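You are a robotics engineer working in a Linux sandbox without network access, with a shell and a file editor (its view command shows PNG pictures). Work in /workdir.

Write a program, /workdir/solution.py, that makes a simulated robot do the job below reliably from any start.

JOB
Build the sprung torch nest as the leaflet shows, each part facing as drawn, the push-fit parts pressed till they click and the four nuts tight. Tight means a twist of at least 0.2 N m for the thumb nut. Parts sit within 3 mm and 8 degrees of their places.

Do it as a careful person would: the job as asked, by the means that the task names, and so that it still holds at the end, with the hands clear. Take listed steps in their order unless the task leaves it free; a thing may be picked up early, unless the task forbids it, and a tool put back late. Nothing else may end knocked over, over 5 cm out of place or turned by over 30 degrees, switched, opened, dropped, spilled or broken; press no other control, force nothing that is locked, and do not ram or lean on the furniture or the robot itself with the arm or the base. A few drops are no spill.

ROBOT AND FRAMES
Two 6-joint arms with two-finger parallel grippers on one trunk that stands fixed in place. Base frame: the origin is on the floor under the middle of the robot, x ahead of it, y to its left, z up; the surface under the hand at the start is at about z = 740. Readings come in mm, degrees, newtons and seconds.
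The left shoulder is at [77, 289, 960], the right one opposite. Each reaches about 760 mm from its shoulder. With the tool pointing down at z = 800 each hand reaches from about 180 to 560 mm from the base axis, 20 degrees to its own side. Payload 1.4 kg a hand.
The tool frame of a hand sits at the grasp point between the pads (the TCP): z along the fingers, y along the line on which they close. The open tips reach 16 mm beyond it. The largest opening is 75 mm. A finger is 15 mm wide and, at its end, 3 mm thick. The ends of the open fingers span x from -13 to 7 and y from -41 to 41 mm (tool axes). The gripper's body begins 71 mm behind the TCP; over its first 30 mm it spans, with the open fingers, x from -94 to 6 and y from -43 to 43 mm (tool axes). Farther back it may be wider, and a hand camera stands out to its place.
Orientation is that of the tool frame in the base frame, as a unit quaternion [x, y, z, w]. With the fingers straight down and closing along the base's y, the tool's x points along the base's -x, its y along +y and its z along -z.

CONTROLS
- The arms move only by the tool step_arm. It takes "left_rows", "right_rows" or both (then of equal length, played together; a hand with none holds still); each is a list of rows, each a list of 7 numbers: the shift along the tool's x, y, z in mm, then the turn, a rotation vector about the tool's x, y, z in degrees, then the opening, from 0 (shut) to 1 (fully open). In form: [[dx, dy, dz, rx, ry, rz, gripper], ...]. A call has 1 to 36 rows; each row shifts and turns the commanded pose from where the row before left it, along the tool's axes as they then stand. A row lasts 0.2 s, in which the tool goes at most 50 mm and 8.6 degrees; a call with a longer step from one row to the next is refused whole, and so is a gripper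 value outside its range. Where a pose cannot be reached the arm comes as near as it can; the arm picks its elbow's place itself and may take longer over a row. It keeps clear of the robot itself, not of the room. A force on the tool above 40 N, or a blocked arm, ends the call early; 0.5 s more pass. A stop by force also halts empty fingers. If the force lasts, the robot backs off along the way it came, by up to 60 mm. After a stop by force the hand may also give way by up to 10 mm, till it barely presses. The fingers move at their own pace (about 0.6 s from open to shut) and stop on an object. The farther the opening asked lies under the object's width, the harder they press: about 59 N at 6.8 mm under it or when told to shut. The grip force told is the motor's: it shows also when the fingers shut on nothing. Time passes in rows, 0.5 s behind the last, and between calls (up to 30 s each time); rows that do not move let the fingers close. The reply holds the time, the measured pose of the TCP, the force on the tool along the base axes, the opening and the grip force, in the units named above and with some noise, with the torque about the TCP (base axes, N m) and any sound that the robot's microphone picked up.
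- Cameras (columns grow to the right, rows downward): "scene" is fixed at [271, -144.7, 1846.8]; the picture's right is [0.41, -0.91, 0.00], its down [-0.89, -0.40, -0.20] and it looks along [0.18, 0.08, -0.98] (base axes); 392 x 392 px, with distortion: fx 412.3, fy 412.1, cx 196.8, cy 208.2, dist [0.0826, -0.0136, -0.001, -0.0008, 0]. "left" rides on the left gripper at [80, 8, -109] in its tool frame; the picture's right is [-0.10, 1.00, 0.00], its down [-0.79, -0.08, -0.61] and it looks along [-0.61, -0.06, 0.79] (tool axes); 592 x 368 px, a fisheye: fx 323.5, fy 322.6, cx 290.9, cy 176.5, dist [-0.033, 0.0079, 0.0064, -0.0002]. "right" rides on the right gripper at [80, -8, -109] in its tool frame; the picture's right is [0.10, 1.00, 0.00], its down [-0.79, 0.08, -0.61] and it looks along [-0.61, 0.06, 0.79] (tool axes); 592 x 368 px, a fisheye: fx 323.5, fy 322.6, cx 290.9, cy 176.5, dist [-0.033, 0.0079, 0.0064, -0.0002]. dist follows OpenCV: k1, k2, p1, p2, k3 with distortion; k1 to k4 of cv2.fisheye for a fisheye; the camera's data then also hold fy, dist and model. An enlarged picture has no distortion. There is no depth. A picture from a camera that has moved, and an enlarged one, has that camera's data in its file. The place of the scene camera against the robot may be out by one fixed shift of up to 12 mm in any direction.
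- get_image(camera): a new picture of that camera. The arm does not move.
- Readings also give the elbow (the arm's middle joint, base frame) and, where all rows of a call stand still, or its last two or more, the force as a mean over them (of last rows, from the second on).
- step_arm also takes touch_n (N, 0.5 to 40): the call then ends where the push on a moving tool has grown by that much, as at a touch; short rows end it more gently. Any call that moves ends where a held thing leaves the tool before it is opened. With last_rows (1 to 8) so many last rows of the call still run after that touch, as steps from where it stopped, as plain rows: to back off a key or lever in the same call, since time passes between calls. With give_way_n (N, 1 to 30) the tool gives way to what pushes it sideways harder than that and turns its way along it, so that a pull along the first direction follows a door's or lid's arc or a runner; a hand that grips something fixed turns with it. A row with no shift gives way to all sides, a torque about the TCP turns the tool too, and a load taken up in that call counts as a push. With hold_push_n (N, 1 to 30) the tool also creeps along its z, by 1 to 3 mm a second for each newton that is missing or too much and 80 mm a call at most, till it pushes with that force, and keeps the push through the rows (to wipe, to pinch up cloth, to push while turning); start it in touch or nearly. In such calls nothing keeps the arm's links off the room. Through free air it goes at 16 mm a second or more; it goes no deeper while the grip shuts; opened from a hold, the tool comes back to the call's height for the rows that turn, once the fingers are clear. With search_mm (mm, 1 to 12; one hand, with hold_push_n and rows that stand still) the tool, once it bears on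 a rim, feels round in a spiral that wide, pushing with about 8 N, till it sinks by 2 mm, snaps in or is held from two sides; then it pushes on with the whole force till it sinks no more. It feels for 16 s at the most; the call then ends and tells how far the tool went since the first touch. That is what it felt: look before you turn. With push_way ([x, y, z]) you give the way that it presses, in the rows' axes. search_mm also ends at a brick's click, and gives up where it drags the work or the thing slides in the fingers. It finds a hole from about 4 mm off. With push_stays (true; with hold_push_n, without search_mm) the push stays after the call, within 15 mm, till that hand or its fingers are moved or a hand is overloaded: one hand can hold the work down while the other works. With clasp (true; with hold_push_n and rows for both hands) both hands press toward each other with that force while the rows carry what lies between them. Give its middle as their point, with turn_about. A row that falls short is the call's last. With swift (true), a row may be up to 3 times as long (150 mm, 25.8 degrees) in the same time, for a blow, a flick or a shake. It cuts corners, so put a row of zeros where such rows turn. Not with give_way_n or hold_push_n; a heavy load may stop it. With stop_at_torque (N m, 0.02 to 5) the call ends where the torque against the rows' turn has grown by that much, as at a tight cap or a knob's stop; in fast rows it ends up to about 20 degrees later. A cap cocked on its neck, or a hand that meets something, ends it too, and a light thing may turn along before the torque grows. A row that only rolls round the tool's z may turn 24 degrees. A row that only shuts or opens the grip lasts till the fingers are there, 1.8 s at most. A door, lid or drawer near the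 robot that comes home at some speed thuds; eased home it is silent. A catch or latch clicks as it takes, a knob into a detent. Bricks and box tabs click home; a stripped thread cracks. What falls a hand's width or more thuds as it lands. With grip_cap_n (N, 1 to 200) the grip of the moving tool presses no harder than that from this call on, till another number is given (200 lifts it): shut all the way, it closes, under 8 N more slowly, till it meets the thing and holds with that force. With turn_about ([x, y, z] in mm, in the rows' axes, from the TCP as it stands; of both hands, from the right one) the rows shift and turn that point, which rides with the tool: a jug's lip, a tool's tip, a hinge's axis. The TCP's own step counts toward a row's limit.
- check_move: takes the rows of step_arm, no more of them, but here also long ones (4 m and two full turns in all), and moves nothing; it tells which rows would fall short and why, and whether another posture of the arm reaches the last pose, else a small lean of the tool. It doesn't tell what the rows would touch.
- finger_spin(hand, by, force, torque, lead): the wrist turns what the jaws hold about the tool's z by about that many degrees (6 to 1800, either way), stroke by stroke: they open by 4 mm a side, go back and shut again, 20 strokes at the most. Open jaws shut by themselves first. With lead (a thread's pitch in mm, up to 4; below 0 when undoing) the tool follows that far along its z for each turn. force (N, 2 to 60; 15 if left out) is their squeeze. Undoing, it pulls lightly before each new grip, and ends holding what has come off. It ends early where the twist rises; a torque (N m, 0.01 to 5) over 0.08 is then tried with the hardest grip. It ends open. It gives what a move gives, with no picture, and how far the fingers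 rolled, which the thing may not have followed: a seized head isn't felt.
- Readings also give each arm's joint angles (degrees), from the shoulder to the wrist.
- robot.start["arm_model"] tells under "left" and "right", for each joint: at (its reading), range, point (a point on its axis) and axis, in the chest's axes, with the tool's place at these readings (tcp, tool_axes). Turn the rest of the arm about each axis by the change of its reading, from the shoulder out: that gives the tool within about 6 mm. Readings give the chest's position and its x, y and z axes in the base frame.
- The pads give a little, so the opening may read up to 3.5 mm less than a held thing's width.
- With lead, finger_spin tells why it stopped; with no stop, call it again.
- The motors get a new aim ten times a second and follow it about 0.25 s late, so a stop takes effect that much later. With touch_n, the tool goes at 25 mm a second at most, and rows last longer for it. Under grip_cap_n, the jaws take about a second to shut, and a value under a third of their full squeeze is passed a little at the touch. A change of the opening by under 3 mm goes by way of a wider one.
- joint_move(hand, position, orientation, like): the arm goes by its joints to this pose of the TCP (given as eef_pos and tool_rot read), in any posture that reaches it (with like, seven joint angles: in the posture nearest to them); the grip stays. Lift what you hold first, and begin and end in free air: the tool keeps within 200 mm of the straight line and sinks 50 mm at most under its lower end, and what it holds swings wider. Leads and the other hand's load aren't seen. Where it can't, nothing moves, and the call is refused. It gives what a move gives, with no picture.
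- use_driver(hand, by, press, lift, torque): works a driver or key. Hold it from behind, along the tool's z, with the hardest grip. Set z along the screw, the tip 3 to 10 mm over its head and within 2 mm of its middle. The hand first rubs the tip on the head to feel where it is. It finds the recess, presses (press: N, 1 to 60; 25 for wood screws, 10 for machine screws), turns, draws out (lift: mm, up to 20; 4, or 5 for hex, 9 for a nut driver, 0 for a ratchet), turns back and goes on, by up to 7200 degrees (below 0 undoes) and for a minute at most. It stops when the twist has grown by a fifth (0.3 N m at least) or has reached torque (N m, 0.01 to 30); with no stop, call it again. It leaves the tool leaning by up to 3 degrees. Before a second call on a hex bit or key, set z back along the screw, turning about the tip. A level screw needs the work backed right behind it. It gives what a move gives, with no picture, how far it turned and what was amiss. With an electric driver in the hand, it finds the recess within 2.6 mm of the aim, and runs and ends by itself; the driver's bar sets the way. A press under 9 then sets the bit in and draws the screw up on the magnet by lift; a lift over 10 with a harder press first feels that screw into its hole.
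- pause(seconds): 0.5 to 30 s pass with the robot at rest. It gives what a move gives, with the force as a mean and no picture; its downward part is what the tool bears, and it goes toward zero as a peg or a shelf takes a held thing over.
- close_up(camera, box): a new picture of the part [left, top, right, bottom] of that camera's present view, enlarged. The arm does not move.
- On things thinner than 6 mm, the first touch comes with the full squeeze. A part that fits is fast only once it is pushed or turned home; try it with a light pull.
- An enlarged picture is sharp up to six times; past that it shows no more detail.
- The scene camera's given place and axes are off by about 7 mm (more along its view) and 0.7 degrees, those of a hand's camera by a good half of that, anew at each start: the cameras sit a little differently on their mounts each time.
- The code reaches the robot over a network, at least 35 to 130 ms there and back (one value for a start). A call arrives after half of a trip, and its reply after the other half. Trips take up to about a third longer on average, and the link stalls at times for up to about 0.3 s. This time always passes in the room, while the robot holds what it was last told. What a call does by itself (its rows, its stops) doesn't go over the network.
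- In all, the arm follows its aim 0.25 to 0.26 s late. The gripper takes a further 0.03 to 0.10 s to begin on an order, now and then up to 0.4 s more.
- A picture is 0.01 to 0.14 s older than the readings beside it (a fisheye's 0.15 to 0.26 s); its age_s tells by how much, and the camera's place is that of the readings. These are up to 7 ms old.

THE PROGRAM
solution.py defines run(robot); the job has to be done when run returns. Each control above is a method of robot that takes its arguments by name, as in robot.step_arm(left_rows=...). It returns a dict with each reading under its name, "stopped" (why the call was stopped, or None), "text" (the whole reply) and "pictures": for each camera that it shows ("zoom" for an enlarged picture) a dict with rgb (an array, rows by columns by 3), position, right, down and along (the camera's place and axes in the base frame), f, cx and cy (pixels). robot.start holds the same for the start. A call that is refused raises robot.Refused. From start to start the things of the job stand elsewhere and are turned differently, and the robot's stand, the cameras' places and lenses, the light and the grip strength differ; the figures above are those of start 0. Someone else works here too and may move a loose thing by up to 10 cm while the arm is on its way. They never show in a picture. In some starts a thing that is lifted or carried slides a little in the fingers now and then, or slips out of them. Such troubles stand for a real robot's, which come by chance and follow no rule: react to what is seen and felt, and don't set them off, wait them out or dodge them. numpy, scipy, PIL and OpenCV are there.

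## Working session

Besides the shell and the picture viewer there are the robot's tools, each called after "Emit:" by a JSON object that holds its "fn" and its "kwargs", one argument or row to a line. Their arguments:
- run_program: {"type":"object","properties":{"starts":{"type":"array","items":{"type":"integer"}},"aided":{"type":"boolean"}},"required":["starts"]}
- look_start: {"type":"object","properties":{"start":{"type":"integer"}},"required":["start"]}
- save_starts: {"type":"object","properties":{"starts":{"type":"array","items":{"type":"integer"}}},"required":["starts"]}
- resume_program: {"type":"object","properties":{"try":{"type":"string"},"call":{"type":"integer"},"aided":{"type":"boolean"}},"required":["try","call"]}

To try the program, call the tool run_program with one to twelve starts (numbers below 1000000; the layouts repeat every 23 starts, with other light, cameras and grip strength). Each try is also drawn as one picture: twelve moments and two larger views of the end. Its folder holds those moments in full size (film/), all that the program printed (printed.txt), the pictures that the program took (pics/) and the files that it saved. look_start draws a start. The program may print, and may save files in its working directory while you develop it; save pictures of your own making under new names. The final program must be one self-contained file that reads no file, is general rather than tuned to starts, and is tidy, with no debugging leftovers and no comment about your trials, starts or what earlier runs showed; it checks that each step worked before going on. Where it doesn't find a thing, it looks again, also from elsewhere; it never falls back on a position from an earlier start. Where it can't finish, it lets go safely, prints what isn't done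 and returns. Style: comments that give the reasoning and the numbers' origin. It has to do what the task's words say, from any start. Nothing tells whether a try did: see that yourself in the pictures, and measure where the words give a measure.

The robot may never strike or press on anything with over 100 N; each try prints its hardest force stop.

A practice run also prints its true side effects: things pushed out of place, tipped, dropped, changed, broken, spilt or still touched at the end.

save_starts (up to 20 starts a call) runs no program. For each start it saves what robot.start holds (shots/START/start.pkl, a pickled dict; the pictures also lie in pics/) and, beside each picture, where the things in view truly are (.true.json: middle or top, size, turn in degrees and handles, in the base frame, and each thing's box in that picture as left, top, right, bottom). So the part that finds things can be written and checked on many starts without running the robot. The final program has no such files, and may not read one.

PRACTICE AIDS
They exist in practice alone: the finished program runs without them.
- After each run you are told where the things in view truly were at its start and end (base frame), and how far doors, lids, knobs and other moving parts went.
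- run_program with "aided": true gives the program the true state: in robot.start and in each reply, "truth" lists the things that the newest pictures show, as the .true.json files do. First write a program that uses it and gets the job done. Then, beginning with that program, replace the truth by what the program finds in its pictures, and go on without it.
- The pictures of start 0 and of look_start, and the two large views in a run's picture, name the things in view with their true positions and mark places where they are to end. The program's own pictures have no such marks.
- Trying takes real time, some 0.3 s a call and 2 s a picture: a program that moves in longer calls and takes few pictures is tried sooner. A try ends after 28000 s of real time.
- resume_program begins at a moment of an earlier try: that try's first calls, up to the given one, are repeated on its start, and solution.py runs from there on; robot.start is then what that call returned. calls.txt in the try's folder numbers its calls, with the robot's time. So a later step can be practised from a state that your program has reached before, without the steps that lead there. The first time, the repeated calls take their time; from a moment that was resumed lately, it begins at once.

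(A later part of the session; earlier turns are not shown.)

```bash
cd /workdir; cat src/80_work.py; cat src/90_run.py
```

```text
# ---------------------------------------------------------------- picking and fitting

class Fitting:
    """Brings the part in the hand onto its seat. The fits have about half a millimetre of play, less than
    any one move of these arms is good for, so the hand looks, feels for the mouth and looks again."""

    def __init__(self, job, leg):
        self.job, self.arm, self.end, self.kind = job, leg.arm, leg.end, job.held.kind

    def tool_at(self, height):
        return self.job.belief.base() @ shifted(self.end, UP * height) @ inv(self.job.grip)

    def point(self):
        return (self.arm.tool() @ self.job.grip)[:3, 3]

    def offset(self):
        return inv(self.end) @ inv(self.job.belief.base()) @ self.arm.tool() @ self.job.grip

    def miss(self):
        """How far the part is aside from the mouth, clear above it, and askew."""
        off = self.offset()
        return norm(off[:2, 3]), off[2, 3] - self.kind.depth, math.degrees(norm(unturn(off)))

    def look(self, touching=True):
        job, depth = self.job, self.kind.depth
        _, job.grip = job.eyes.sight(self.arm, apply(self.end, [(0, 0, depth), (0, 0, max(0, depth - 20))]), job.held, job.grip, touching)
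        log('  seen', mmdeg(self.offset()), 'clear', round(self.miss()[1], 1), ['snap'] * self.arm.clicked)  #D
        return self.miss()

    def rests(self, clear):
        """The part lies on the mouth, which tells its distance from the camera better than its size does."""
        arm, job = self.arm, self.job
        ray = unit(self.point() - arm.camera()[:3, 3])
        step = (np.clip(clear, -1.0, 0.0) - clear) * ray[2] / (ray[2] ** 2 + 0.1)
        job.grip = inv(arm.tool()) @ shifted(arm.tool() @ job.grip, step * ray)
        log('  rests', round(step, 1))  #D

    def enter(self):
        arm, depth = self.arm, self.kind.depth
        self.job.go(arm, self.tool_at(depth + 10 + self.kind.height / 8))      # a tall part can slide far in the fingers
        arm.clicked, last, pecks = False, "hover", 0
        for _ in range(18):
            aside, clear, askew = self.look(last != "hover")
            if last != "hover" and (arm.clicked or aside < min(6, depth / 2) and clear < -min(5.5, 0.7 * depth)):
                return
            if last == "peck" and (aside < 1.2 and clear < 2 or aside < 4 and clear < -1.2):    # caught in the chamfer, perhaps
                log('  harder')  #D
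                arm.follow(arm.line(shifted(arm.tool(), -UP * min(7, depth + clear)), 1.5), force=-7 * UP)
                last = "push"
                continue
            if last != "hover" and aside < 8 and -2 < clear < 7 and self.kind is not PLATE:
                self.rests(clear)
                aside, clear, askew = self.miss()
            if aside > 7 or askew > 2.2 or not -3 < clear < 16:
                if clear < 4:
                    arm.glide(arm.line(shifted(arm.tool(), UP * (7 - clear)), 3))
                arm.glide(arm.line(self.tool_at(depth + 8), 2))
                last = "hover"
            else:
                log('  peck')  #D
                arm.peck(self.point(), (self.tool_at(depth) @ self.job.grip)[:3, 3], (3, 2, 4)[pecks % 3], 4)
                last, pecks = "peck", pecks + 1
        raise Trouble(f"the {self.kind.name} does not go on")

    def lower(self):
        arm = self.arm
        if not arm.clicked:
            arm.follow(arm.line(self.tool_at(-1), 4 if self.kind.depth > 20 else 2), force=-3 * UP)
            log('  down', mmdeg(self.offset()), arm.reply[arm.side + '_wrist_force'], ['snap'] * arm.clicked)  #D

    def lower_plate(self):
        """The bushes' chamfers take up only 1.5 mm, so the holes are centred on the posts before the plate rests."""
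        arm, corners = self.arm, np.c_[POSTS, np.zeros(4)]
        arm.glide(arm.line(self.tool_at(8), 3))
        for _ in range(5):
            self.look()
            worst = np.linalg.norm((apply(self.offset(), corners) - corners)[:, :2], axis=1).max()
            log('  worst %.1f' % worst)  #D
            if worst < 1.1:
                break
            arm.trim(self.tool_at(7), self.point())
        down = np.linalg.solve(arm.rates(self.point())[:, arm.FINE], -UP)
        arm.creep(np.outer(np.linspace(0, self.offset()[2, 3] + 2, 12), down), np.r_[np.zeros(8), np.linspace(0, arm.weight, 4)])

    def press(self, forces):
        arm = self.arm
        for force in forces:
            with suppress(Stopped):     # the jolt as a part goes home can trip the force limit
                if arm.clicked or not arm.press(self.point(), force):
                    return
            log('  pressed', force, mmdeg(self.offset()), arm.reply[arm.side + '_wrist_force'], ['snap'] * arm.clicked)  #D

    def wriggle(self):
        """Pressed alone, a bush locks on the rim of a hole that is off centre. Turned to and fro, it pushes the plate into line."""
        arm = self.arm
        for force in (7, 10, 13):
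            if self.offset()[2, 3] < 2.5:
                return
            arm.ease()
            P, T = pose(self.point()), arm.tool()
            swings = [shifted(P @ pose(yaw=7 * math.sin(k * math.pi / 4)) @ inv(P) @ T, -UP * k / 6) for k in range(1, 25)]
            with suppress(Stopped):     # the jolt as it slides home
                arm.press(self.point(), force)
                arm.follow(np.clip(arm.joints(np.array(swings)), Links.LOW, Links.HIGH), force=-force * UP)
            arm.ease()
            arm.follow([arm.q] * 3, force=-3 * UP)
            log('  wriggled', force, mmdeg(self.offset()), arm.reply[arm.side + '_wrist_force'])  #D

    def click(self):
        """Presses till the part clicks. If it doesn't, the fingertips may bear on the socket, so they take hold higher."""
        arm, job = self.arm, self.job
        for again in range(3):
            if again:
                log('  regrip')  #D
                arm.ease()
                part = arm.tool() @ job.grip
                arm.set_opening(arm.width + 1.5 + 2 * Bench.PLAY_RELEASE)
                arm.glide(arm.line(shifted(arm.tool(), UP * 3), 1))
                arm.set_opening(0)
                job.grip = inv(arm.tool()) @ part
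            self.press((7, 11, 15, 19, 23))
            if arm.clicked:
                return


class Job:
    # The nut's twist as read in N m. The joints' friction shows as up to 0.23 of it, so 0.5 leaves more than the 0.2 asked.
    # A weak grip slips before that, but not below FIRM.
    TIGHT, FIRM = 0.5, 0.38

    def __init__(self, robot):
        self.robot, self.belief = robot, Belief()
        self.arms = [Arm(robot, side, self.belief) for side in ("left", "right")]
        self.bench = Bench(self.arms, self.belief)
        self.eyes = Eyes(robot, self.arms, self.bench, self.go)
        self.busy = self.arms[0]            # the arm that moved last
        self.held = self.grip = None        # the thing in that hand, and its pose in the tool's frame
        self.last_seen = None               # the place of a part that has gone missing

    def go(self, arm, goal, opening=None):
        """Takes one hand to goal over the things on the bench, once the other is out of the way."""
        for other in self.arms:
            if other is not arm and norm(other.tool()[:3, 3] - parking(other.side)[:3, 3]) > 40:
                self.busy = other
                other.glide(self.bench.route(other, parking(other.side), other.width)[0])
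        self.busy = arm
        path, wait = self.bench.route(arm, goal, arm.width if opening is None else opening, self.held, self.grip)
        arm.glide(path, opening, wait)

    def missing(self, thing):
        """Strikes a part off the list, so that it is looked for anew."""
        self.bench.things.remove(thing)
        self.last_seen = self.bench.where(thing)[:3, 3] * [1, 1, 0] + TABLE * UP
        return Missing(f"the {thing.kind.name} is not where it should be")

    def approach(self, thing, seat):
        """Looks at a thing from above the grasp that the plan gives, till plan and picture agree."""
        kind, bench, arm = thing.kind, self.bench, None
        if (kind is TUBE or not thing.looked_at and bench.hardship(thing) > 10) and not self.eyes.inspect(thing):
            raise self.missing(thing)
        for _ in range(5):
            leg = bench.plan(thing, seat, arm)
            arm, before, known, effort = leg.arm, thing.T, thing.looked_at, bench.effort(leg, thing)
            log('leg', kind.name, arm.side, 'last' if leg.last else leg.end[:2, 3], describe(arm, thing.T @ leg.grasp), describe(arm, (self.belief.base() if leg.last else np.eye(4)) @ leg.end @ leg.grasp))  #D
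            hover = leg.above(thing, bench.HOVER + (0 if known else 8), 8)
            if arm.miss(hover) > 16:
                self.go(arm, hover, min(arm.FULL, leg.opening + 14))
            # From so near, the tube may have only white walls behind it; it has just been measured anyway.
            if not self.eyes.locate(arm, thing) and kind is not TUBE:
                raise self.missing(thing)
            moved = inv(before) @ thing.T
            if norm(moved[:3, 3]) < 10 and abs(yaw_of(moved)) < 15 and (known or not kind.faced) and bench.effort(leg, thing) <= effort + 2:
                return leg
        raise Trouble(f"the pictures do not agree on where the {kind.name} is")

    def close_in(self, thing, leg):
        """Brings the open fingers round a part and looks whether they are right. Tips that bite only
        a part's upper edge squeeze it out like a pip, so they may be a little low but not high."""
        arm = leg.arm
        arm.glide(arm.line(leg.above(thing, 12, 7), 8), leg.opening)
        arm.glide(arm.line(leg.above(thing, 0, 0), 3))
        for _ in range(6):
            arm.rest()
            grip = self.eyes.in_hand(arm, thing, inv(arm.tool()) @ thing.T)
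            if grip is not None:
                thing.T = pose((arm.tool() @ grip)[:3, 3], thing.T[:3, :3])
            elif thing.kind is not TUBE:
                raise self.missing(thing)
            goal, pinch = leg.above(thing, 0, 0), apply(arm.tool(), PINCH)
            off = pinch - apply(goal, PINCH)
            log('  at grasp', mmdeg(inv(goal) @ arm.tool()), off)  #D
            if norm(off[:2]) < 2.2 and -1.8 < off[2] < 1:
                return
            arm.trim(goal, pinch)
        raise Trouble(f"the fingers do not come to the {thing.kind.name}")

    def pick(self, thing, leg):
        arm, kind = leg.arm, thing.kind
        self.close_in(thing, leg)
        if kind is PLATE:               # its socket's wall is only 6 mm high, so the tips go right down beside it
            arm.follow(arm.line(leg.above(thing, -3, 0), 1), force=-2 * UP)
        # Lengthwise, a pad may pass the sensor's connector and meet its case.
        arm.grasp(kind.name, leg.width, 40.6 if kind is SENSOR and leg.width > 40 else leg.width)
        self.held, self.grip = thing, inv(arm.tool()) @ thing.T @ pose(yaw=leg.skew)
        self.grip[1, 3] = inv(leg.grasp)[1, 3] * (arm.width > leg.width - 5)        # the pads have centred it
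        if kind is PLATE:
            arm.weight, arm.burden = PLATE_WEIGHT, self.grip[:3, 3]
            arm.ease()

    def release(self, T, fitted=False):
        arm, thing, self.held = self.busy, self.held, None
        thing.fitted, thing.T, arm.weight = fitted, T, 0.0
        arm.ease()
        arm.set_opening(arm.FULL if thing.kind is TUBE else arm.width + 1.5 + 2 * self.bench.PLAY_RELEASE)

    def put_down(self, end):
        arm, thing = self.busy, self.held
        self.go(arm, shifted(end @ inv(self.grip), UP * 14))
        grip = self.eyes.in_hand(arm, thing, self.grip)
        self.grip = self.grip if grip is None else grip
        arm.follow(arm.line(shifted(end @ inv(self.grip), -UP * 4), 3), force=-(3 + arm.weight) * UP)
        T = arm.tool() @ self.grip
        log('  put down', mmdeg(inv(end) @ T))  #D
        self.release(pose((*T[:2, 3], TABLE), yaw=yaw_of(T)))

    def fit(self, leg, seat):
        arm, thing, kind, fitting = leg.arm, self.held, self.held.kind, Fitting(self, leg)
        fitting.enter()
        if kind is PLATE:
            fitting.lower_plate()
        else:
            fitting.lower()
        if kind.clicks:
            fitting.click()
        elif kind is BUSH:
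            fitting.wriggle()
            fitting.press((7, 12))
        log('  SEATED', kind.name, mmdeg(fitting.offset()), ['snap'] * arm.clicked)  #D
        self.release(seat.copy(), fitted=True)
        arm.glide(arm.line(shifted(arm.tool(), UP * 14), 7), arm.opening + 8 * (kind is not PLATE))
        thing.clicked = arm.clicked
        if kind is not NUT:
            self.check(thing, arm)

    def check(self, thing, arm=None):
        """Makes sure that a part which has been let go is home, first with the hand that is near. If not, it counts as loose again."""
        kind, seat = thing.kind, thing.T
        if not thing.clicked:
            off = self.eyes.examine(arm, thing) if arm else None
            for arm, T in self.bench.viewpoints(self.bench.where(thing)[:3, 3])[:3] if off is None else []:
                self.go(arm, T, arm.FULL)
                if (off := self.eyes.examine(arm, thing)) is not None:
                    break
            if off is None:
                raise self.missing(thing)
            # A push fit that looks home without a click is taken out and pressed in once more.
            if off[2, 3] > 3 or kind.clicks and not thing.retaken:
                thing.T, thing.fitted, thing.retaken = self.bench.where(thing) @ pose(off[:3, 3]), False, True
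                raise Trouble(f"the {kind.name} stands {off[2, 3]:.1f} mm above its seat" + kind.clicks * " and has not clicked")
        if kind is TUBE:                # its boss doesn't set its facing, as the sockets do for the boxes
            thing.T, thing.fitted = self.bench.where(thing), False
            turned = yaw_of(inv(self.belief.base()) @ thing.T) if self.eyes.inspect(thing) else 0
            log('  turned', turned)  #D
            if abs(turned) > 6:
                raise Trouble(f"the tube's slot is {turned:.0f} degrees off the front")
            thing.T, thing.fitted = seat, True
        self.bench.settle(thing)

    def screw(self, nut):
        """Runs a nut down and tightens it. Few posts are in reach of an upright hand, so the wrist's own
        spin won't do: the leaning hand swings round the post instead."""
        arm, tilt, headings = self.bench.plan_strokes(nut)
        opening, span, firm = NUT.widths[0] + 2 * self.bench.PLAY_TURN, headings[0] - headings[-1], 0

        def tools():
            return np.array([self.bench.where(nut) @ grasp(3.5, h, tilt) for h in headings])

        def twist():
            lever = (arm.tool() - self.bench.where(nut))[:3, 3] / 1000
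            return arm.reply[arm.side + "_moment"][2] + np.cross(lever, arm.reply[arm.side + "_wrist_force"])[2]

        def measure():
            off = self.eyes.examine(arm, nut)
            if off is not None:                 # a picture errs by up to 1.7 mm, so the count of turns keeps a say
                nut.T[2, 3] += 0.6 * off[2, 3]

        log('strokes', arm.side, tilt, headings[0], headings[-1])  #D
        self.go(arm, shifted(tools()[0], UP * 16), opening)
        for stroke in range(int(4500 / span)):          # six turns bring it down
            if stroke % 4 == 0:
                measure()
                arm.glide(arm.line(tools()[0], 3))
            try:
                arm.grasp(NUT.name, NUT.widths[0])
            except Missing:
                raise self.missing(nut) from None
            # Within a turn of the bush, the twist is read every 15 degrees.
            path, most, near = arm.joints(tools()), 0.0, nut.T[2, 3] < NUT_HOME + 1.5
            for part in np.array_split(path[1:], len(path) // 2 if near else 1):
                arm.follow(part, force=-2 * UP)
                most = max(most, twist())
                log('  twist %.2f' % twist(), stroke, round(nut.T[2, 3], 1), arm.width, arm.reply[arm.side + '_wrist_force'], arm.reply[arm.side + '_moment'])  #D
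                if most > self.TIGHT:
                    break
            arm.ease()
            arm.set_opening(opening)
            nut.T[2, 3] = max(NUT_HOME, nut.T[2, 3] - PITCH * span / 360)
            firm = firm + 1 if most > self.FIRM else 0
            if most > self.TIGHT or firm == 3:
                break
            arm.glide(arm.joints(tools())[-2::-1])
        else:
            raise Trouble("the thumb nut does not come tight")
        arm.glide(arm.line(shifted(arm.tool(), UP * 16), 8))
        measure()
        if nut.T[2, 3] > NUT_HOME + 1.8:
            raise Trouble("the thumb nut is stiff before it meets its bush")
        nut.T[2, 3] = NUT_HOME
        self.bench.settle(nut)

    def carry(self, thing, seat):
        leg = self.approach(thing, seat)
        self.pick(thing, leg)
        if leg.last:
            self.fit(leg, seat)
        else:
            thing.staged += seat is not None
            self.put_down(leg.end)

    def done(self, kind, seat):
        thing = self.bench.seated(kind, seat)
        return thing is not None and thing.home

    def install(self, kind, seat):
        """Fits one part, in as many carries as it takes. After any trouble it is taken anew."""
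        troubles = 0
        for _ in range(20):
            try:
                if thing := self.bench.seated(kind, seat):
                    (self.screw if kind is NUT else self.check)(thing)
                elif mover := self.bench.in_the_way():
                    self.carry(mover, None)
                else:
                    self.carry(self.bench.easiest(kind, seat), seat)
            except Trouble as trouble:
                print(f"Trouble with the {kind.name}: {trouble}")
                if STATE.get('strict'): raise  #D
                troubles += 1
                self.recover(search=isinstance(trouble, Missing))
            if self.done(kind, seat):
                return
            if troubles == 7:
                break
        raise Trouble(f"many tries did not fit the {kind.name}")

    def clear_hand(self):
        """Empties the busy hand without dropping anything, and lifts it. True if it had lost its part."""
        arm, thing = self.busy, self.held
        arm.ease()
        lost = thing is not None and arm.width < 0.6 * np.nanmin(thing.kind.widths)
        if lost:
            thing.T = arm.tool() @ self.grip
            self.missing(thing)
            self.held, arm.weight = None, 0.0
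        elif thing:
            self.put_down(self.bench.refuge(arm, thing, self.grip))
        elif arm.opening == 0:
            arm.set_opening(arm.width + 1.5 + 2 * self.bench.PLAY_RELEASE)
        self.go(arm, parking(arm.side))
        return lost

    def recover(self, search):
        for _ in range(3):
            try:
                if self.clear_hand() or search:
                    search = True
                    self.eyes.survey_again(self.last_seen)
                    self.last_seen = None
                return
            except Trouble as trouble:
                print(f"Trouble while clearing up: {trouble}")

    def left_to_do(self):
        return [kind.name for kind in LEAFLET for seat in kind.seats if not self.done(kind, seat)]
# ---------------------------------------------------------------- the job

def run(robot):
    job = Job(robot)
    try:
        job.eyes.survey()
        for kind in LEAFLET:
            for seat in kind.seats:
                job.install(kind, seat)
    except (Trouble, robot.Refused) as trouble:
        print(f"Cannot go on: {trouble}")
    job.recover(search=False)
    left = job.left_to_do()
    print("Not done: " + ", ".join(left) if left else "The nest is built.")
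```

```bash
cd /workdir; cat src/70_see.py
```

```text
# ---------------------------------------------------------------- finding things

def likeness(hues, hue):
    """How well colours match a part's, 0 to 1. A colour is given against the bench's as the
    logarithms of red over green, of blue over green, and of green."""
    red, blue, bright = np.moveaxis(hues, -1, 0)
    if hue is None:                     # white: 0.06 redder than the mint bench, and no darker
        return np.clip((red - 0.02) / 0.025, 0, 1) * np.clip((bright + 0.25) / 0.2, 0, 1) * (red < 0.2) * (blue > -0.08)
    off = np.abs(wrap(np.degrees(np.arctan2(blue, red)) - hue))
    band = 7 if -90 < hue < -60 else 14         # brass and yellow lie only 10 degrees apart
    return np.clip((np.hypot(red, blue) - 0.12) / 0.15, 0, 1) * np.clip(2 - 2 * off / band, 0, 1)


def bareness(hues):
    return np.clip((0.05 - hues[..., 0]) / 0.02, 0, 1) * (np.hypot(hues[..., 0], hues[..., 1]) < 0.1)


def log_colours(view):
    L = np.log(view.rgb + 8)
    return np.dstack([L[..., 0] - L[..., 1], L[..., 2] - L[..., 1], L[..., 1]])


class Shot:
    """A hand camera's whole picture, with the posture in which it was taken."""

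    def __init__(self, arm, pic):
        self.arm, self.q, self.view = arm, arm.q.copy(), View(pic)
        self.fingers = gripper_shape(arm.width), inv(arm.mount())
        self.veil = np.where(self.view.silhouette(*self.fingers, 5), 0, 1e4).astype(np.float32)     # how far each pixel can see

    def camera(self, x=None):
        return self.arm.tool(self.q, x) @ self.arm.mount(x)

    def read(self, P, image):
        """An image's values where these points of the room show, and which of them do show."""
        Y = apply(inv(self.camera()), P)
        u = self.view.pixel(Y)
        shown = self.view.inside(u) & (Y[..., 2] > 20) & (View.sample(self.veil, u) > np.linalg.norm(Y, axis=-1))
        return View.sample(image, u), shown

    def shows(self, shape, T):
        """The share of a thing's edges that lie in the picture and not behind the hand."""
        return self.read(apply(T, shape.edges[::20, :3]), self.view.rgb)[1].mean()

    def hues(self):
        """Colours against the bench's, which fills most of the space in front of the robot.
        Brightness is taken against the bench nearby, as lamps and shadows vary it."""
        hues = log_colours(self.view)
        values, shown = self.read(plane(300, 700, -300, 300, 12, 0), hues)
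        hues -= np.median(values[shown], 0)
        bare = ((np.hypot(hues[..., 0], hues[..., 1]) < 0.05) & (hues[..., 2] > -0.5)).astype(np.float32)
        hues[..., 2] -= cv2.GaussianBlur(hues[..., 2] * bare, (0, 0), 15) / (cv2.GaussianBlur(bare, (0, 0), 15) + 0.01)
        return hues

    def search(self, shape, T, span, cover=(), scales=(1,), best=2):
        """The best fit of a large thing that may be far from T."""
        fits, cover = [], [self.fingers] + [(s, inv(self.camera()) @ W) for s, W in cover]
        for scale in scales:
            start = inv(self.camera()) @ T
            start[:3, 3] *= scale
            fits += [refine([self.view], shape, S, [30, 30, 30, 6, 6, 6], cover, 8) for S in slide(self.view, shape, start, span, cover, best)]
        return max(fits, key=lambda f: f.share)


def plane(x0, x1, y0, y1, step, height):
    X, Y = np.meshgrid(np.arange(x0, x1, step), np.arange(y0, y1, step), indexing="ij")
    return np.stack([X, Y, np.full(X.shape, TABLE + height)], -1)


class Map:
    """The bench from above as a set of pictures shows it, as far as the arms reach."""
    CELL = 4.0
    AREA = (200, 840, -540, 440, CELL)

    def __init__(self, shots):
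        self.shots, self.grid = shots, plane(*self.AREA, 0)
        self.hues, self.layers = [s.hues() for s in shots], {}

    def hide(self, shape, T):
        """What lies behind a large thing is unknown, not absent."""
        for shot in self.shots:
            S = inv(shot.camera()) @ T
            nearest = np.linalg.norm(apply(S, np.vstack(shape.skins)), axis=1).min()
            np.minimum(shot.veil, nearest, out=shot.veil, where=shot.view.silhouette(shape, S, 2))
        self.layers = {}

    def layer(self, height, measure):
        """The mean of a measure of colour over the pictures that show each cell; near ones count more."""
        if height not in self.layers:
            P = self.grid + UP * height
            reads = [s.read(P, hues) for s, hues in zip(self.shots, self.hues)]
            self.layers[height] = [(values, shown * 300 ** 2 / ((P - s.camera()[:3, 3]) ** 2).sum(-1))
                                   for s, (values, shown) in zip(self.shots, reads)]
        seen = self.layers[height]
        return (sum(measure(values) * w for values, w in seen) / (sum(w for _, w in seen) + 0.15)).astype(np.float32)

    def mean_over(self, layer, inside):
        """The layer's mean over the region inside(x, y) round each cell."""
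        k = np.arange(-38, 39) * self.CELL
        region = inside(*np.meshgrid(k, k, indexing="ij")).astype(np.float32)
        return cv2.filter2D(layer, -1, region / region.sum(), borderType=cv2.BORDER_CONSTANT)

    @staticmethod
    def peaks(score, apart, most):
        tops = np.argwhere(score >= cv2.dilate(score, np.ones((apart, apart))))
        return sorted(map(tuple, tops), key=lambda k: -score[k])[:most]

    def slabs(self, most):
        """Likely poses of the base and the plate: dark oblongs with bright bench round them."""
        dark = self.layer(8, lambda hues: np.clip(-(hues[..., 2] + 0.35) / 0.15, -1, 1))
        yaws, scores = np.arange(0, 180, 6), []
        for yaw in np.radians(yaws):
            def out(x, y):
                return np.maximum(np.abs(x * math.cos(yaw) + y * math.sin(yaw)) - 105, np.abs(y * math.cos(yaw) - x * math.sin(yaw)) - 50)
            scores.append(self.mean_over(dark, lambda x, y: out(x, y) < 0) - self.mean_over(dark, lambda x, y: np.abs(out(x, y) - 24) < 12))
        scores = np.array(scores)
        return [pose(self.grid[k], yaw=yaws[scores[(slice(None), *k)].argmax()]) for k in self.peaks(scores.max(0), 19, most)]

    def candidates(self, kind):
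        """Likely places of a small part, best first: its colour stands there at all its heights,
        has bare bench round it and has the part's outline."""
        r, white = min(kind.radius, np.nanmin(kind.widths) / 2 + 2), kind.hue is None
        inner = r - 7 if kind is RING else 0
        heights = {TUBE: (12, 22, 45, 70), BUSH: (12,), SWITCH: (6, 12)}.get(kind, [z for z in (6, 12, 22) if z < kind.height])
        layers = [self.layer(z, lambda hues: likeness(hues, kind.hue)) for z in heights]
        score = np.min([self.mean_over(m, lambda x, y: (np.hypot(x, y) >= inner) & (np.hypot(x, y) <= r)) for m in layers], 0)

        def round_about(layer, way=0, wide=180):
            return self.mean_over(layer, lambda x, y: (np.abs(np.hypot(x, y) - kind.radius - 13) < 6)
                                  & (np.abs(wrap(np.degrees(np.arctan2(y, x)) - way)) <= wide))
        # A wall or a neighbour may fill a quarter of the surroundings.
        alike = np.sort([round_about(layers[0], way, 23) for way in range(0, 360, 45)], 0)[:6].mean(0)
        bare = round_about(self.layer(6, bareness)) / (round_about(self.layer(6, lambda hues: 1)) + 0.01)
        score = (score - alike * (1.5 if kind is BUSH else 0.5)) * np.clip((bare - 0.15) / 0.3, 0, 1)
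        # The look-alikes (another kit's caps and washers, the walls, the leaflet) match by a little less than this.
        least = {RED: 0.68, BLUE: 0.68, RING: 0.6, TUBE: 0.52, BUSH: 0.61}.get(kind, 0.3)
        found = [((self.edge_match if white else self.colour_match)(kind, pose(self.grid[k])), k)
                 for k in self.peaks(score, 1 + 2 * int(kind.radius / 3), len(kind.seats) + 4 + 7 * white) if score[k] > (0.3 if white else 0.18)]
        log(kind.name, [(round(float(m), 2), round(float(score[k]), 2), self.grid[k][:2]) for m, k in found])  #D
        return [pose(self.grid[k]) for match, k in sorted(found, key=lambda c: -c[0] ** 2 * score[c[1]]) if match > least]

    def showing(self, kind, T):
        """The pictures in which a part at T would show, nearest first, each with its pose, its pixels and the hidden ones."""
        for shot, hues in sorted(zip(self.shots, self.hues), key=lambda pair: norm((pair[0].camera() - T)[:3, 3])):
            S = inv(shot.camera()) @ T
            mask, hidden = shot.view.silhouette(kind.shape, S), shot.veil < norm(apply(S, UP * kind.height / 2))
            if mask.sum() >= 60 and (mask & hidden).sum() < 0.25 * mask.sum():
                yield shot, hues, S, mask, hidden

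    def edge_match(self, kind, T):
        """The share of a white part's edges that the best two pictures show; its colour is also the walls'."""
        shares = []
        for shot, _, S, _, _ in itertools.islice((s for s in self.showing(kind, T) if s[0].shows(kind.shape, T) > 0.6), 4):
            near = slide(shot.view, kind.shape, S, 8, [shot.fingers])[0]
            shares.append(refine([shot.view], kind.shape, near, [8, 8, 2, 1, 1, 0.1], [shot.fingers], 2, S).share)
        return float(np.mean(sorted(shares + [0.35])[-2:]))

    def colour_match(self, kind, T):
        """The intersection over the union of a part's outline with its colour, in the best three pictures."""
        scores = []
        for shot, hues, _, mask, hidden in self.showing(kind, T):
            x, y, w, h = cv2.boundingRect(mask.astype(np.uint8))
            window = np.s_[max(0, y - 7):y + h + 7, max(0, x - 7):x + w + 7]
            colour = ((likeness(hues[window], kind.hue) > 0.4) & ~hidden[window]).astype(np.float32)
            common = cv2.matchTemplate(colour, mask[y:y + h, x:x + w].astype(np.float32), cv2.TM_CCORR).max()
            scores.append(common / (mask.sum() + colour.sum() - common))
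        return float(np.mean(sorted(scores)[-3:])) if scores else 0.3


class Eyes:
    # Viewpoints for the left hand (place, heading, tilt), mirrored for the right. They stay 190 mm over
    # the bench and no farther out than the shoulders, as nothing is known yet of walls or tall things.
    TOUR = [((300, 240, 950), 0, 3), ((480, 240, 965), 0, 15), ((430, 170, 930), -45, 25), ((490, 60, 965), -15, 22), ((330, 50, 950), -15, 8)]
    DETOUR = [((275, 110, 930), -15, -8), ((400, 130, 930), 45, 8), ((510, 150, 930), 25, 20), ((515, 240, 930), -15, 14),
              ((420, 270, 935), -30, 0), ((330, 250, 930), -70, 0)]

    def __init__(self, robot, arms, bench, go):
        self.robot, self.arms, self.bench, self.belief, self.go = robot, arms, bench, bench.belief, go
        self.lens = {arm: View(robot.start["pictures"][arm.side]) for arm in arms}

    def shot(self, arm):
        return Shot(arm, arm.listen(self.robot.get_image(camera=arm.side))["pictures"][arm.side])

    def zoom(self, arm, P, margin):
        """An enlarged picture of these points of the room; 100 pixels give the most detail there is."""
        lens = self.lens[arm]
        u = lens.pixel(apply(inv(arm.camera()), P))
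        side = int(np.clip(np.ptp(u, axis=0).max() + 2 * margin, 100, lens.size[1]))
        left, top = np.clip((u.min(0) + u.max(0) - side) / 2, 0, lens.size - side).astype(int).tolist()
        return View(arm.listen(self.robot.close_up(camera=arm.side, box=[left, top, left + side, top + side]))["pictures"]["zoom"])

    def cover(self, arm, skip=None, held=None, grip=None):
        """What may stand in front of a thing, in the camera's frame."""
        C = inv(arm.camera())
        others = [(shape, C @ T) for shape, T in self.bench.standing(held) if shape is not skip[0] or norm(T - skip[1]) > 1e-6]
        others = [(shape, T) for shape, T in others if norm(T[:3, 3]) < norm((C @ skip[1])[:3, 3]) + 130]
        return others + [(gripper_shape(arm.width), inv(arm.mount()))] + ([(held.kind.shape, inv(arm.mount()) @ grip)] if held else [])

    def tour(self, views):
        shots = []
        for arm, side in zip(self.arms, (1, -1)):
            for (x, y, z), heading, tilt in views:
                self.go(arm, pose((x, side * y, z), attitude(side * heading, tilt)), arm.FULL)
                shots.append(self.shot(arm))
        return shots

    def survey(self):
        """Calibrates both arms and finds the kit."""
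        for arm in self.arms:
            view, fingers, T = self.lens[arm], gripper_shape(arm.width), inv(arm.mount())
            fits = [refine([view], fingers, S, [5, 5, 5, 0.3, 0.3, 0.3], (), 8, T) for S in slide(view, fingers, T, 35, (), 4)]
            self.belief.learn(lambda x: inv(arm.mount(x)), max(fits, key=lambda f: f.share))
        shots = self.tour(self.TOUR)
        if not self.calibrate(shots):
            shots += self.tour(self.DETOUR)
            if not self.calibrate(shots):
                raise Trouble("the nest base is not to be seen")
        self.find_front(shots)
        if not self.take_stock(shots):
            self.take_stock(shots + self.tour(self.DETOUR))

    def survey_again(self, near=None):
        """Finds the nest and the loose parts anew, after something was not where it had been, near this point."""
        shots = []
        for arm, T in [] if near is None else self.bench.viewpoints(near)[:3]:
            self.go(arm, T, arm.FULL)
            shots.append(self.shot(arm))
        shots += self.tour(self.TOUR)
        self.find_nest(shots)
        known = [t for t in self.bench.things if not t.fitted]
        self.bench.things[:] = [t for t in self.bench.things if t.fitted]
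        if not self.take_stock(shots, known):
            self.take_stock(shots + self.tour(self.DETOUR))

    def find_nest(self, shots):
        """Looks for the nest where it was, then up to 110 mm round about."""
        shape, W = self.bench.nest, self.belief.base()
        shots = sorted(shots, key=lambda s: -s.shows(shape, W))[:2]
        for moves in [(0, 0, 0)], itertools.product((-75, 0, 75), (-75, 0, 75), (-15, 0, 15)):
            fits = []
            for x, y, yaw in moves:
                B = W @ pose((x, y, 0), yaw=yaw)
                cover = [(t.kind.shape, B @ t.T) for t in self.bench.things if t.fitted and t not in self.bench.members]
                fits += [(shot, shot.search(shape, B, 45, cover, best=1)) for shot in shots]
            shot, fit = max(fits, key=lambda f: f[1].share * f[0].shows(shape, f[0].camera() @ f[1].T))
            B = shot.camera() @ fit.T
            log('nest', round(fit.share, 2), mmdeg(inv(W) @ B))  #D
            # The plate hides many of the base's edges, so a poorer match counts if it lies where the nest was.
            if fit.share > min(0.5, 0.3 + 0.01 * norm((B - W)[:3, 3])):
                self.belief.put_base(B, (5, 5, 0.03))
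                return

    def learn_base(self, shot, fit, gate=40.0):
        return self.belief.learn(lambda x: inv(shot.camera(x)) @ self.belief.base(x), fit, gate)

    def calibrate(self, shots):
        """The base is a known shape on a level bench: each picture of it tells how that arm errs."""
        starts = []
        for arm in self.arms:
            own = [s for s in shots if s.arm is arm]
            tries = [(s, s.search(BASE, T, 40, scales=(0.93, 1, 1.07), best=1)) for T in Map(own).slabs(2)
                     for s in sorted(own, key=lambda s: -s.shows(BASE, T))[:2]]
            starts.append(max(tries, key=lambda t: t[1].share * t[0].shows(BASE, t[0].camera() @ t[1].T)))
        log('first fits', [f.share for _, f in starts])  #D
        if min(fit.share for _, fit in starts) < 0.6:           # the plate matches the base's edges by 0.45
            return False
        self.belief.put_base(starts[0][0].camera() @ starts[0][1].T, Belief.LOOSE)
        for first, fit in starts:
            if abs(wrap(yaw_of(first.camera() @ fit.T) - yaw_of(self.belief.base()))) > 90:
                fit = first.search(BASE, first.camera() @ fit.T @ pose(yaw=180), 4, best=1)
            self.learn_base(first, fit)
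            for shot in sorted((s for s in shots if s.arm is first.arm and s is not first), key=lambda s: -s.shows(BASE, self.belief.base())):
                self.belief.fade(shot.arm, math.inf)
                if shot.shows(BASE, self.belief.base()) > 0.6:
                    fit = shot.search(BASE, self.belief.base(), 25)
                    if fit.share > 0.55:
                        self.learn_base(shot, fit)
                    log('  base', shot.arm.side, round(fit.share, 2), round(self.belief.surprise))  #D
            self.belief.fade(first.arm, math.inf)
        return True

    def find_front(self, shots):
        """The front is the long side with the white label in its middle."""
        scores = []
        for B in (self.belief.base(), self.belief.base() @ pose(yaw=180)):
            ratios = []
            for shot in shots:
                eye = apply(inv(B), shot.camera()[:3, 3]) - [0, -52, 8]
                values, shown = shot.read(apply(B, [(x, -52, z) for x in np.linspace(-80, 80, 41) for z in (5, 8, 11)]), shot.view.tint[..., 0].copy())
                if -eye[1] > 0.25 * norm(eye) and shown.mean() > 0.9:
                    values = values.reshape(41, 3).max(1)
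                    ratios.append(np.median(values[15:26]) / np.median(np.r_[values[:8], values[-8:]]))
            scores.append(max(ratios) if ratios else 1.4)       # a side not seen may well be the one
        log('front', scores)  #D
        if scores[1] > scores[0]:
            self.belief.x[50] += math.pi

    def find_plate(self, chart):
        fits = []
        for T in chart.slabs(3):
            if norm(T[:3, 3] - self.belief.base()[:3, 3]) > 80:
                for shot in sorted(chart.shots, key=lambda s: -s.shows(PLATE.shape, T) / norm(s.camera()[:3, 3] - T[:3, 3]) ** 0.5)[:2]:
                    fits += [(shot, shot.search(PLATE.shape, T @ pose(yaw=a), 12, best=1)) for a in (0, 180)]
        shot, fit = max(fits, key=lambda f: f[1].share, default=(None, Fit(None)))
        if fit.share < 0.45:
            return []
        W = shot.camera() @ fit.T
        return [pose((*W[:2, 3], TABLE), yaw=yaw_of(W) + (0 if big_boss_side(shot.view, fit.T) > 0 else 180))]

    def take_stock(self, shots, known=()):
        """Enters the parts that these pictures show and that aren't listed yet. Those known from
        before stay where they were unless the pictures show enough others. True if none is missing."""
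        chart, things = Map(shots), self.bench.things
        for shape, T in self.bench.standing():
            chart.hide(shape, T)
        for kind in (PLATE, TUBE, RING, SENSOR, SWITCH, BUFFER, RED, BLUE, NUT, BUSH):      # large ones hide small ones
            missing = len(kind.seats) - sum(t.kind is kind for t in things)
            found = [Thing(kind, T) for T in ([] if not missing else self.find_plate(chart) if kind is PLATE else chart.candidates(kind))]
            for thing in found + [t for t in known if t.kind is kind]:
                T = thing.T
                if missing and (self.bench.gaps(T[None, :3, 3] + UP * 12)[0] > 8 or T[2, 3] > TABLE + 10):
                    things.append(thing)
                    thing.looked_at |= kind is PLATE
                    missing -= 1
                    if kind.radius > 19:
                        chart.hide(kind.shape, T)
        self.bench.fence_in()
        self.bench.sorted_out = False
        log('stock', [(t.kind.name, t.T[:2, 3]) for t in things])  #D
        return len(things) == sum(len(kind.seats) for kind in LEAFLET)

    def locate(self, arm, thing):
        """Measures a loose thing that the hand hovers over. False if it isn't where it should be."""
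        kind, C = thing.kind, arm.camera()
        prior, cover = inv(C) @ thing.T, self.cover(arm, (kind.shape, thing.T))
        rough = 1 if not thing.looked_at else 0.5
        if kind is PLATE:
            view = self.shot(arm).view
        else:
            view = self.zoom(arm, apply(thing.T, np.vstack(kind.shape.skins)), 36 * rough)
        span = 32 * rough * view.focal[0] / View.BARE
        starts = []
        for yaw in range(0, 360, 15) if kind in (SWITCH, SENSOR) and not thing.looked_at else (0,):
            for scale in (0.95, 1, 1.05) if kind.round and not thing.looked_at else (1,):
                T = prior @ pose(yaw=yaw)
                T[:3, 3] *= scale
                starts += [(S, score, T) for S, score in slide(view, kind.shape, T, span, cover[-1:], 1, True, 18)]
        slack = [15, 15, 3, 1, 1, 10 if kind in (SWITCH, SENSOR, PLATE) else 0.1]
        fits = [refine([view], kind.shape, S, slack, cover, 4, pose(prior[:3, 3], T[:3, :3])) for S, _, T in sorted(starts, key=lambda s: -s[1])[:8]]
        fit = max(fits, key=lambda f: f.share)
        lead = 0
        if kind in (SWITCH, SENSOR):    # their cases look alike from both ends; the roller or the connector decides
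            turned = refine([view], kind.shape, fit.T @ pose(yaw=180), slack, cover, 2)
            lead = fit.share - turned.share + thing.lead * thing.looked_at
            lead += lamp(view, fit.T) - lamp(view, turned.T) if kind is SENSOR else 0
            log('  facing', round(fit.share, 2), round(turned.share, 2), round(lead, 2))  #D
            fit = fit if lead > 0 else turned
        W = C @ fit.T
        log('locate', kind.name, np.array([f.share for f in fits]), W[:3, 3] - thing.T[:3, 3], 'z', round(W[2, 3] - TABLE, 1), 'yaw', round(yaw_of(W)), 'lean', round(lean_of(W), 1))  #D
        show('locate', view, [(kind.shape, fit.T, cover)], dict(kind=kind.name, C=C, prior=prior, T=fit.T, width=arm.width, mount=arm.mount()))  #D
        # A neighbour of another size fits only above or below the bench.
        if fit.share < 0.4 or abs(W[2, 3] - thing.T[2, 3]) > 8 or lean_of(W) > 5:
            return False
        thing.T = pose(W[:3, 3], yaw=yaw_of(W) if kind in (SWITCH, SENSOR, PLATE) else yaw_of(thing.T))
        thing.looked_at, thing.lead = True, abs(lead)
        return True

    def inspect(self, thing):
        """Measures a loose thing from high above, where the tube's slot shows whichever way it faces. False if it isn't found."""
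        kind, votes, edges = thing.kind, np.zeros(360), thing.kind.shape.edges[:, :3]
        for arm, T in self.bench.viewpoints(thing.T[:3, 3] + UP * 0.55 * kind.height)[:4]:
            self.go(arm, T, arm.FULL)
            thing.looked_at = False
            if not self.locate(arm, thing):
                continue
            if kind is not TUBE:
                return True
            view, prior = self.zoom(arm, apply(thing.T, edges[edges[:, 2] > 100]), 10), inv(arm.camera()) @ thing.T
            fits = [refine([view], kind.shape, S, [5, 5, 5, 1, 1, 0.1], (), 1.5) for S in [prior] + slide(view, kind.shape, prior, 24, (), 2)]
            votes += np.roll(notches(view, max(fits, key=lambda f: f.share).T), round(yaw_of(thing.T)))
            best = votes.argmax()
            rival = np.roll(votes, -best)[12:-12].max()
            log('slot', best, round(votes[best], 1), round(rival, 1))  #D
            if votes[best] > 4 + 2.5 * rival:
                thing.T = pose(thing.T[:3, 3], yaw=best)
                return True
        return False

    def in_hand(self, arm, thing, grip, views=None, touching=False):
        """Where the held thing sits in the tool's frame; it may have slid between the pads."""
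        kind, M = thing.kind, inv(arm.mount())
        views = views or [self.shot(arm).view if kind is PLATE else self.zoom(arm, apply(arm.tool() @ grip, np.vstack(kind.shape.skins)), 12)]
        cover, prior = [(gripper_shape(arm.width), M)], M @ grip
        if kind is PLATE:
            fit = find_near(views[-1], kind.shape, prior, [10, 10, 10, 4, 4, 4], cover)
        else:
            fits = []
            for slid in np.arange(0, kind.height / 3, 6):       # the longer the part, the farther it can slide along the fingers
                starts = [middle := shifted(prior, slid * M[:3, 2])]
                for scale in (0.97, 1, 1.03):
                    starts += slide(views[0], kind.shape, pose(scale * middle[:3, 3], prior[:3, :3]), 9 * views[0].focal[0] / View.BARE, cover, 2, steps=14)
                # The part stood upright when it was grasped, which tells its lean better than a grazing view does.
                # Only the tube is long enough to show the lean that comes with a slide.
                lean, reach = (3, 5) if slid and kind is TUBE else (0.5, 2)
                fits += [refine(views, kind.shape, S, [3, 3, 3, lean, lean, 0.5], cover, reach, middle) for S in starts]
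                fit = max(fits, key=lambda f: f.share - 0.012 * min(10, norm((f.T - prior)[:3, 3])))
                if fit.share > 0.62:
                    break
            # A socket's edges spoil the measure of distance, so the old one stands unless the part has slid.
            if touching and norm(np.cross(unit(prior[:3, 3]), fit.T[:3, 3])) < 1.2:
                fit.T[:3, 3] *= norm(prior[:3, 3]) / norm(fit.T[:3, 3])
        log('in hand', kind.name, round(fit.share, 2), mmdeg(inv(grip) @ inv(M) @ fit.T))  #D
        show('hand', views[0], [(kind.shape, fit.T, cover)], dict(kind=kind.name, C=arm.camera(), prior=M @ grip, T=fit.T, width=arm.width, mount=arm.mount()))  #D
        return inv(M) @ fit.T if fit.share > 0.35 else None

    def sight(self, arm, spot, held=None, grip=None, touching=False):
        """Measures the nest from where the hand is, with a close look at these points of it.
        Gives the pictures and the held thing's pose in the tool's frame."""
        arm.rest()
        shot, W, shape = self.shot(arm), self.belief.base(), self.bench.nest
        P = apply(W, spot)
        if held and held.kind is not PLATE:
            skin = np.vstack(held.kind.shape.skins)
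            P = np.vstack([P, apply(arm.tool() @ grip, skin[skin[:, 2] < 40])])
        views = [self.zoom(arm, P, 12), shot.view]
        if held:
            grip = self.in_hand(arm, held, grip, views if held.kind.radius > 19 else views[:1], touching)
            if grip is None:
                raise Missing(f"the {held.kind.name} is not as it was between the fingers")
        cover, prior = self.cover(arm, (shape, W), held, grip), inv(arm.camera()) @ W
        fit = find_near(shot.view, shape, prior, [6, 6, 4, 1.5, 1.5, 1.5], cover)
        fit = max((refine(views, shape, fit.T, [6, 6, 4, 1.5, 1.5, 1.5], cover, reach, prior) for reach in (1.2, 3)), key=lambda f: f.share)
        log('sight', round(fit.share, 2), mmdeg(inv(prior) @ fit.T))  #D
        show('sight', views[1], [(shape, fit.T, cover)], dict(T=fit.T)); show('sightz', views[0], [(shape, fit.T, cover)])  #D
        # Dark edges on dark leave a true match as low as 0.35; a false one that good lies farther off.
        if fit.share < 0.3 + 0.01 * norm((fit.T - prior)[:3, 3]):
            raise Missing("the nest is not where it was")
        self.belief.loosen(0.3, 0.1)
        self.learn_base(shot, fit, math.inf)
        log('  surprise', round(self.belief.surprise), mmdeg(inv(inv(arm.camera()) @ self.belief.base()) @ fit.T))  #D
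        return views, grip

    def examine(self, arm, thing):
        """How far a fitted part is from where it should be, as a pose in its own frame; None if it isn't there."""
        kind = thing.kind
        views, _ = self.sight(arm, apply(thing.T, np.vstack(kind.shape.skins)))
        views = views if kind.radius > 19 else views[:1]
        prior, cover = inv(arm.camera()) @ self.bench.where(thing), self.cover(arm, (kind.shape, self.bench.where(thing)))
        fits = []
        for aside in (1.5 if kind is PLATE else 0.4, 2.0):      # at first the post or socket is trusted to centre it
            for z in (0, -2, 2, 4, 6.5):
                S = prior @ pose(UP * z)
                S = slide(views[0], kind.shape, S, 6 * views[0].focal[0] / View.BARE, cover, steps=14)[0] if aside == 2 else S
                fits.append(refine(views, kind.shape, S, [aside, aside, 4, 1, 1, 0.1 if kind.round else 1.5], cover, 2.5, prior))
            fit = max(fits, key=lambda f: f.share)
            if fit.share > 0.6:
                break
        log('examine', kind.name, round(fit.share, 2), mmdeg(inv(prior) @ fit.T))  #D
        show('examine', views[0], [(kind.shape, fit.T, cover)], dict(kind=kind.name, C=arm.camera(), prior=prior, T=fit.T, width=arm.width, mount=arm.mount()))  #D
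        return inv(prior) @ fit.T if fit.share > 0.4 else None


def big_boss_side(view, T):
    """Positive if the plate's wider boss is at +x of its pose T: only it is bright 19.5 mm from its middle."""
    a = np.linspace(0, 2 * math.pi, 24, endpoint=False)
    ring = np.c_[19.5 * np.cos(a), 19.5 * np.sin(a), np.full(24, 16.5)]
    right, left = (View.sample(view.tint, view.pixel(apply(T, ring + [x, 0, 0])))[:, 0] for x in (52, -52))
    return np.percentile(right, 30) - np.percentile(left, 30)


def lamp(view, T):
    """How red the sensor's yellow top is where its pose T puts the lamp, beside the connector's end."""
    rgb = View.sample(view.rgb, view.pixel(apply(T, plane(-11.5, -6, -17.5, -12, 0.5, 17.2 - TABLE))))
    return np.percentile((rgb[..., 0] - rgb[..., 1]) / (rgb[..., 0] + rgb[..., 1] + 16), 90)


def notches(view, T):
    """For each whole degree of the tube's turn from its pose T, how well the rim shows the slot there:
    the rim's even colour breaks off and comes back 35 degrees on."""
    a = np.radians(np.arange(360))
    rim = np.mean([View.sample(view.tint, view.pixel(apply(T, np.c_[r * np.sin(a), -r * np.cos(a), np.full(360, TUBE_TOP)])))
                   for r in (18.8, 19.3, 19.8)], 0)
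    step = np.linalg.norm(np.roll(rim, -2, 0) - np.roll(rim, 2, 0), axis=1)
    return np.sqrt(np.roll(step, 17) * np.roll(step, -17))
```

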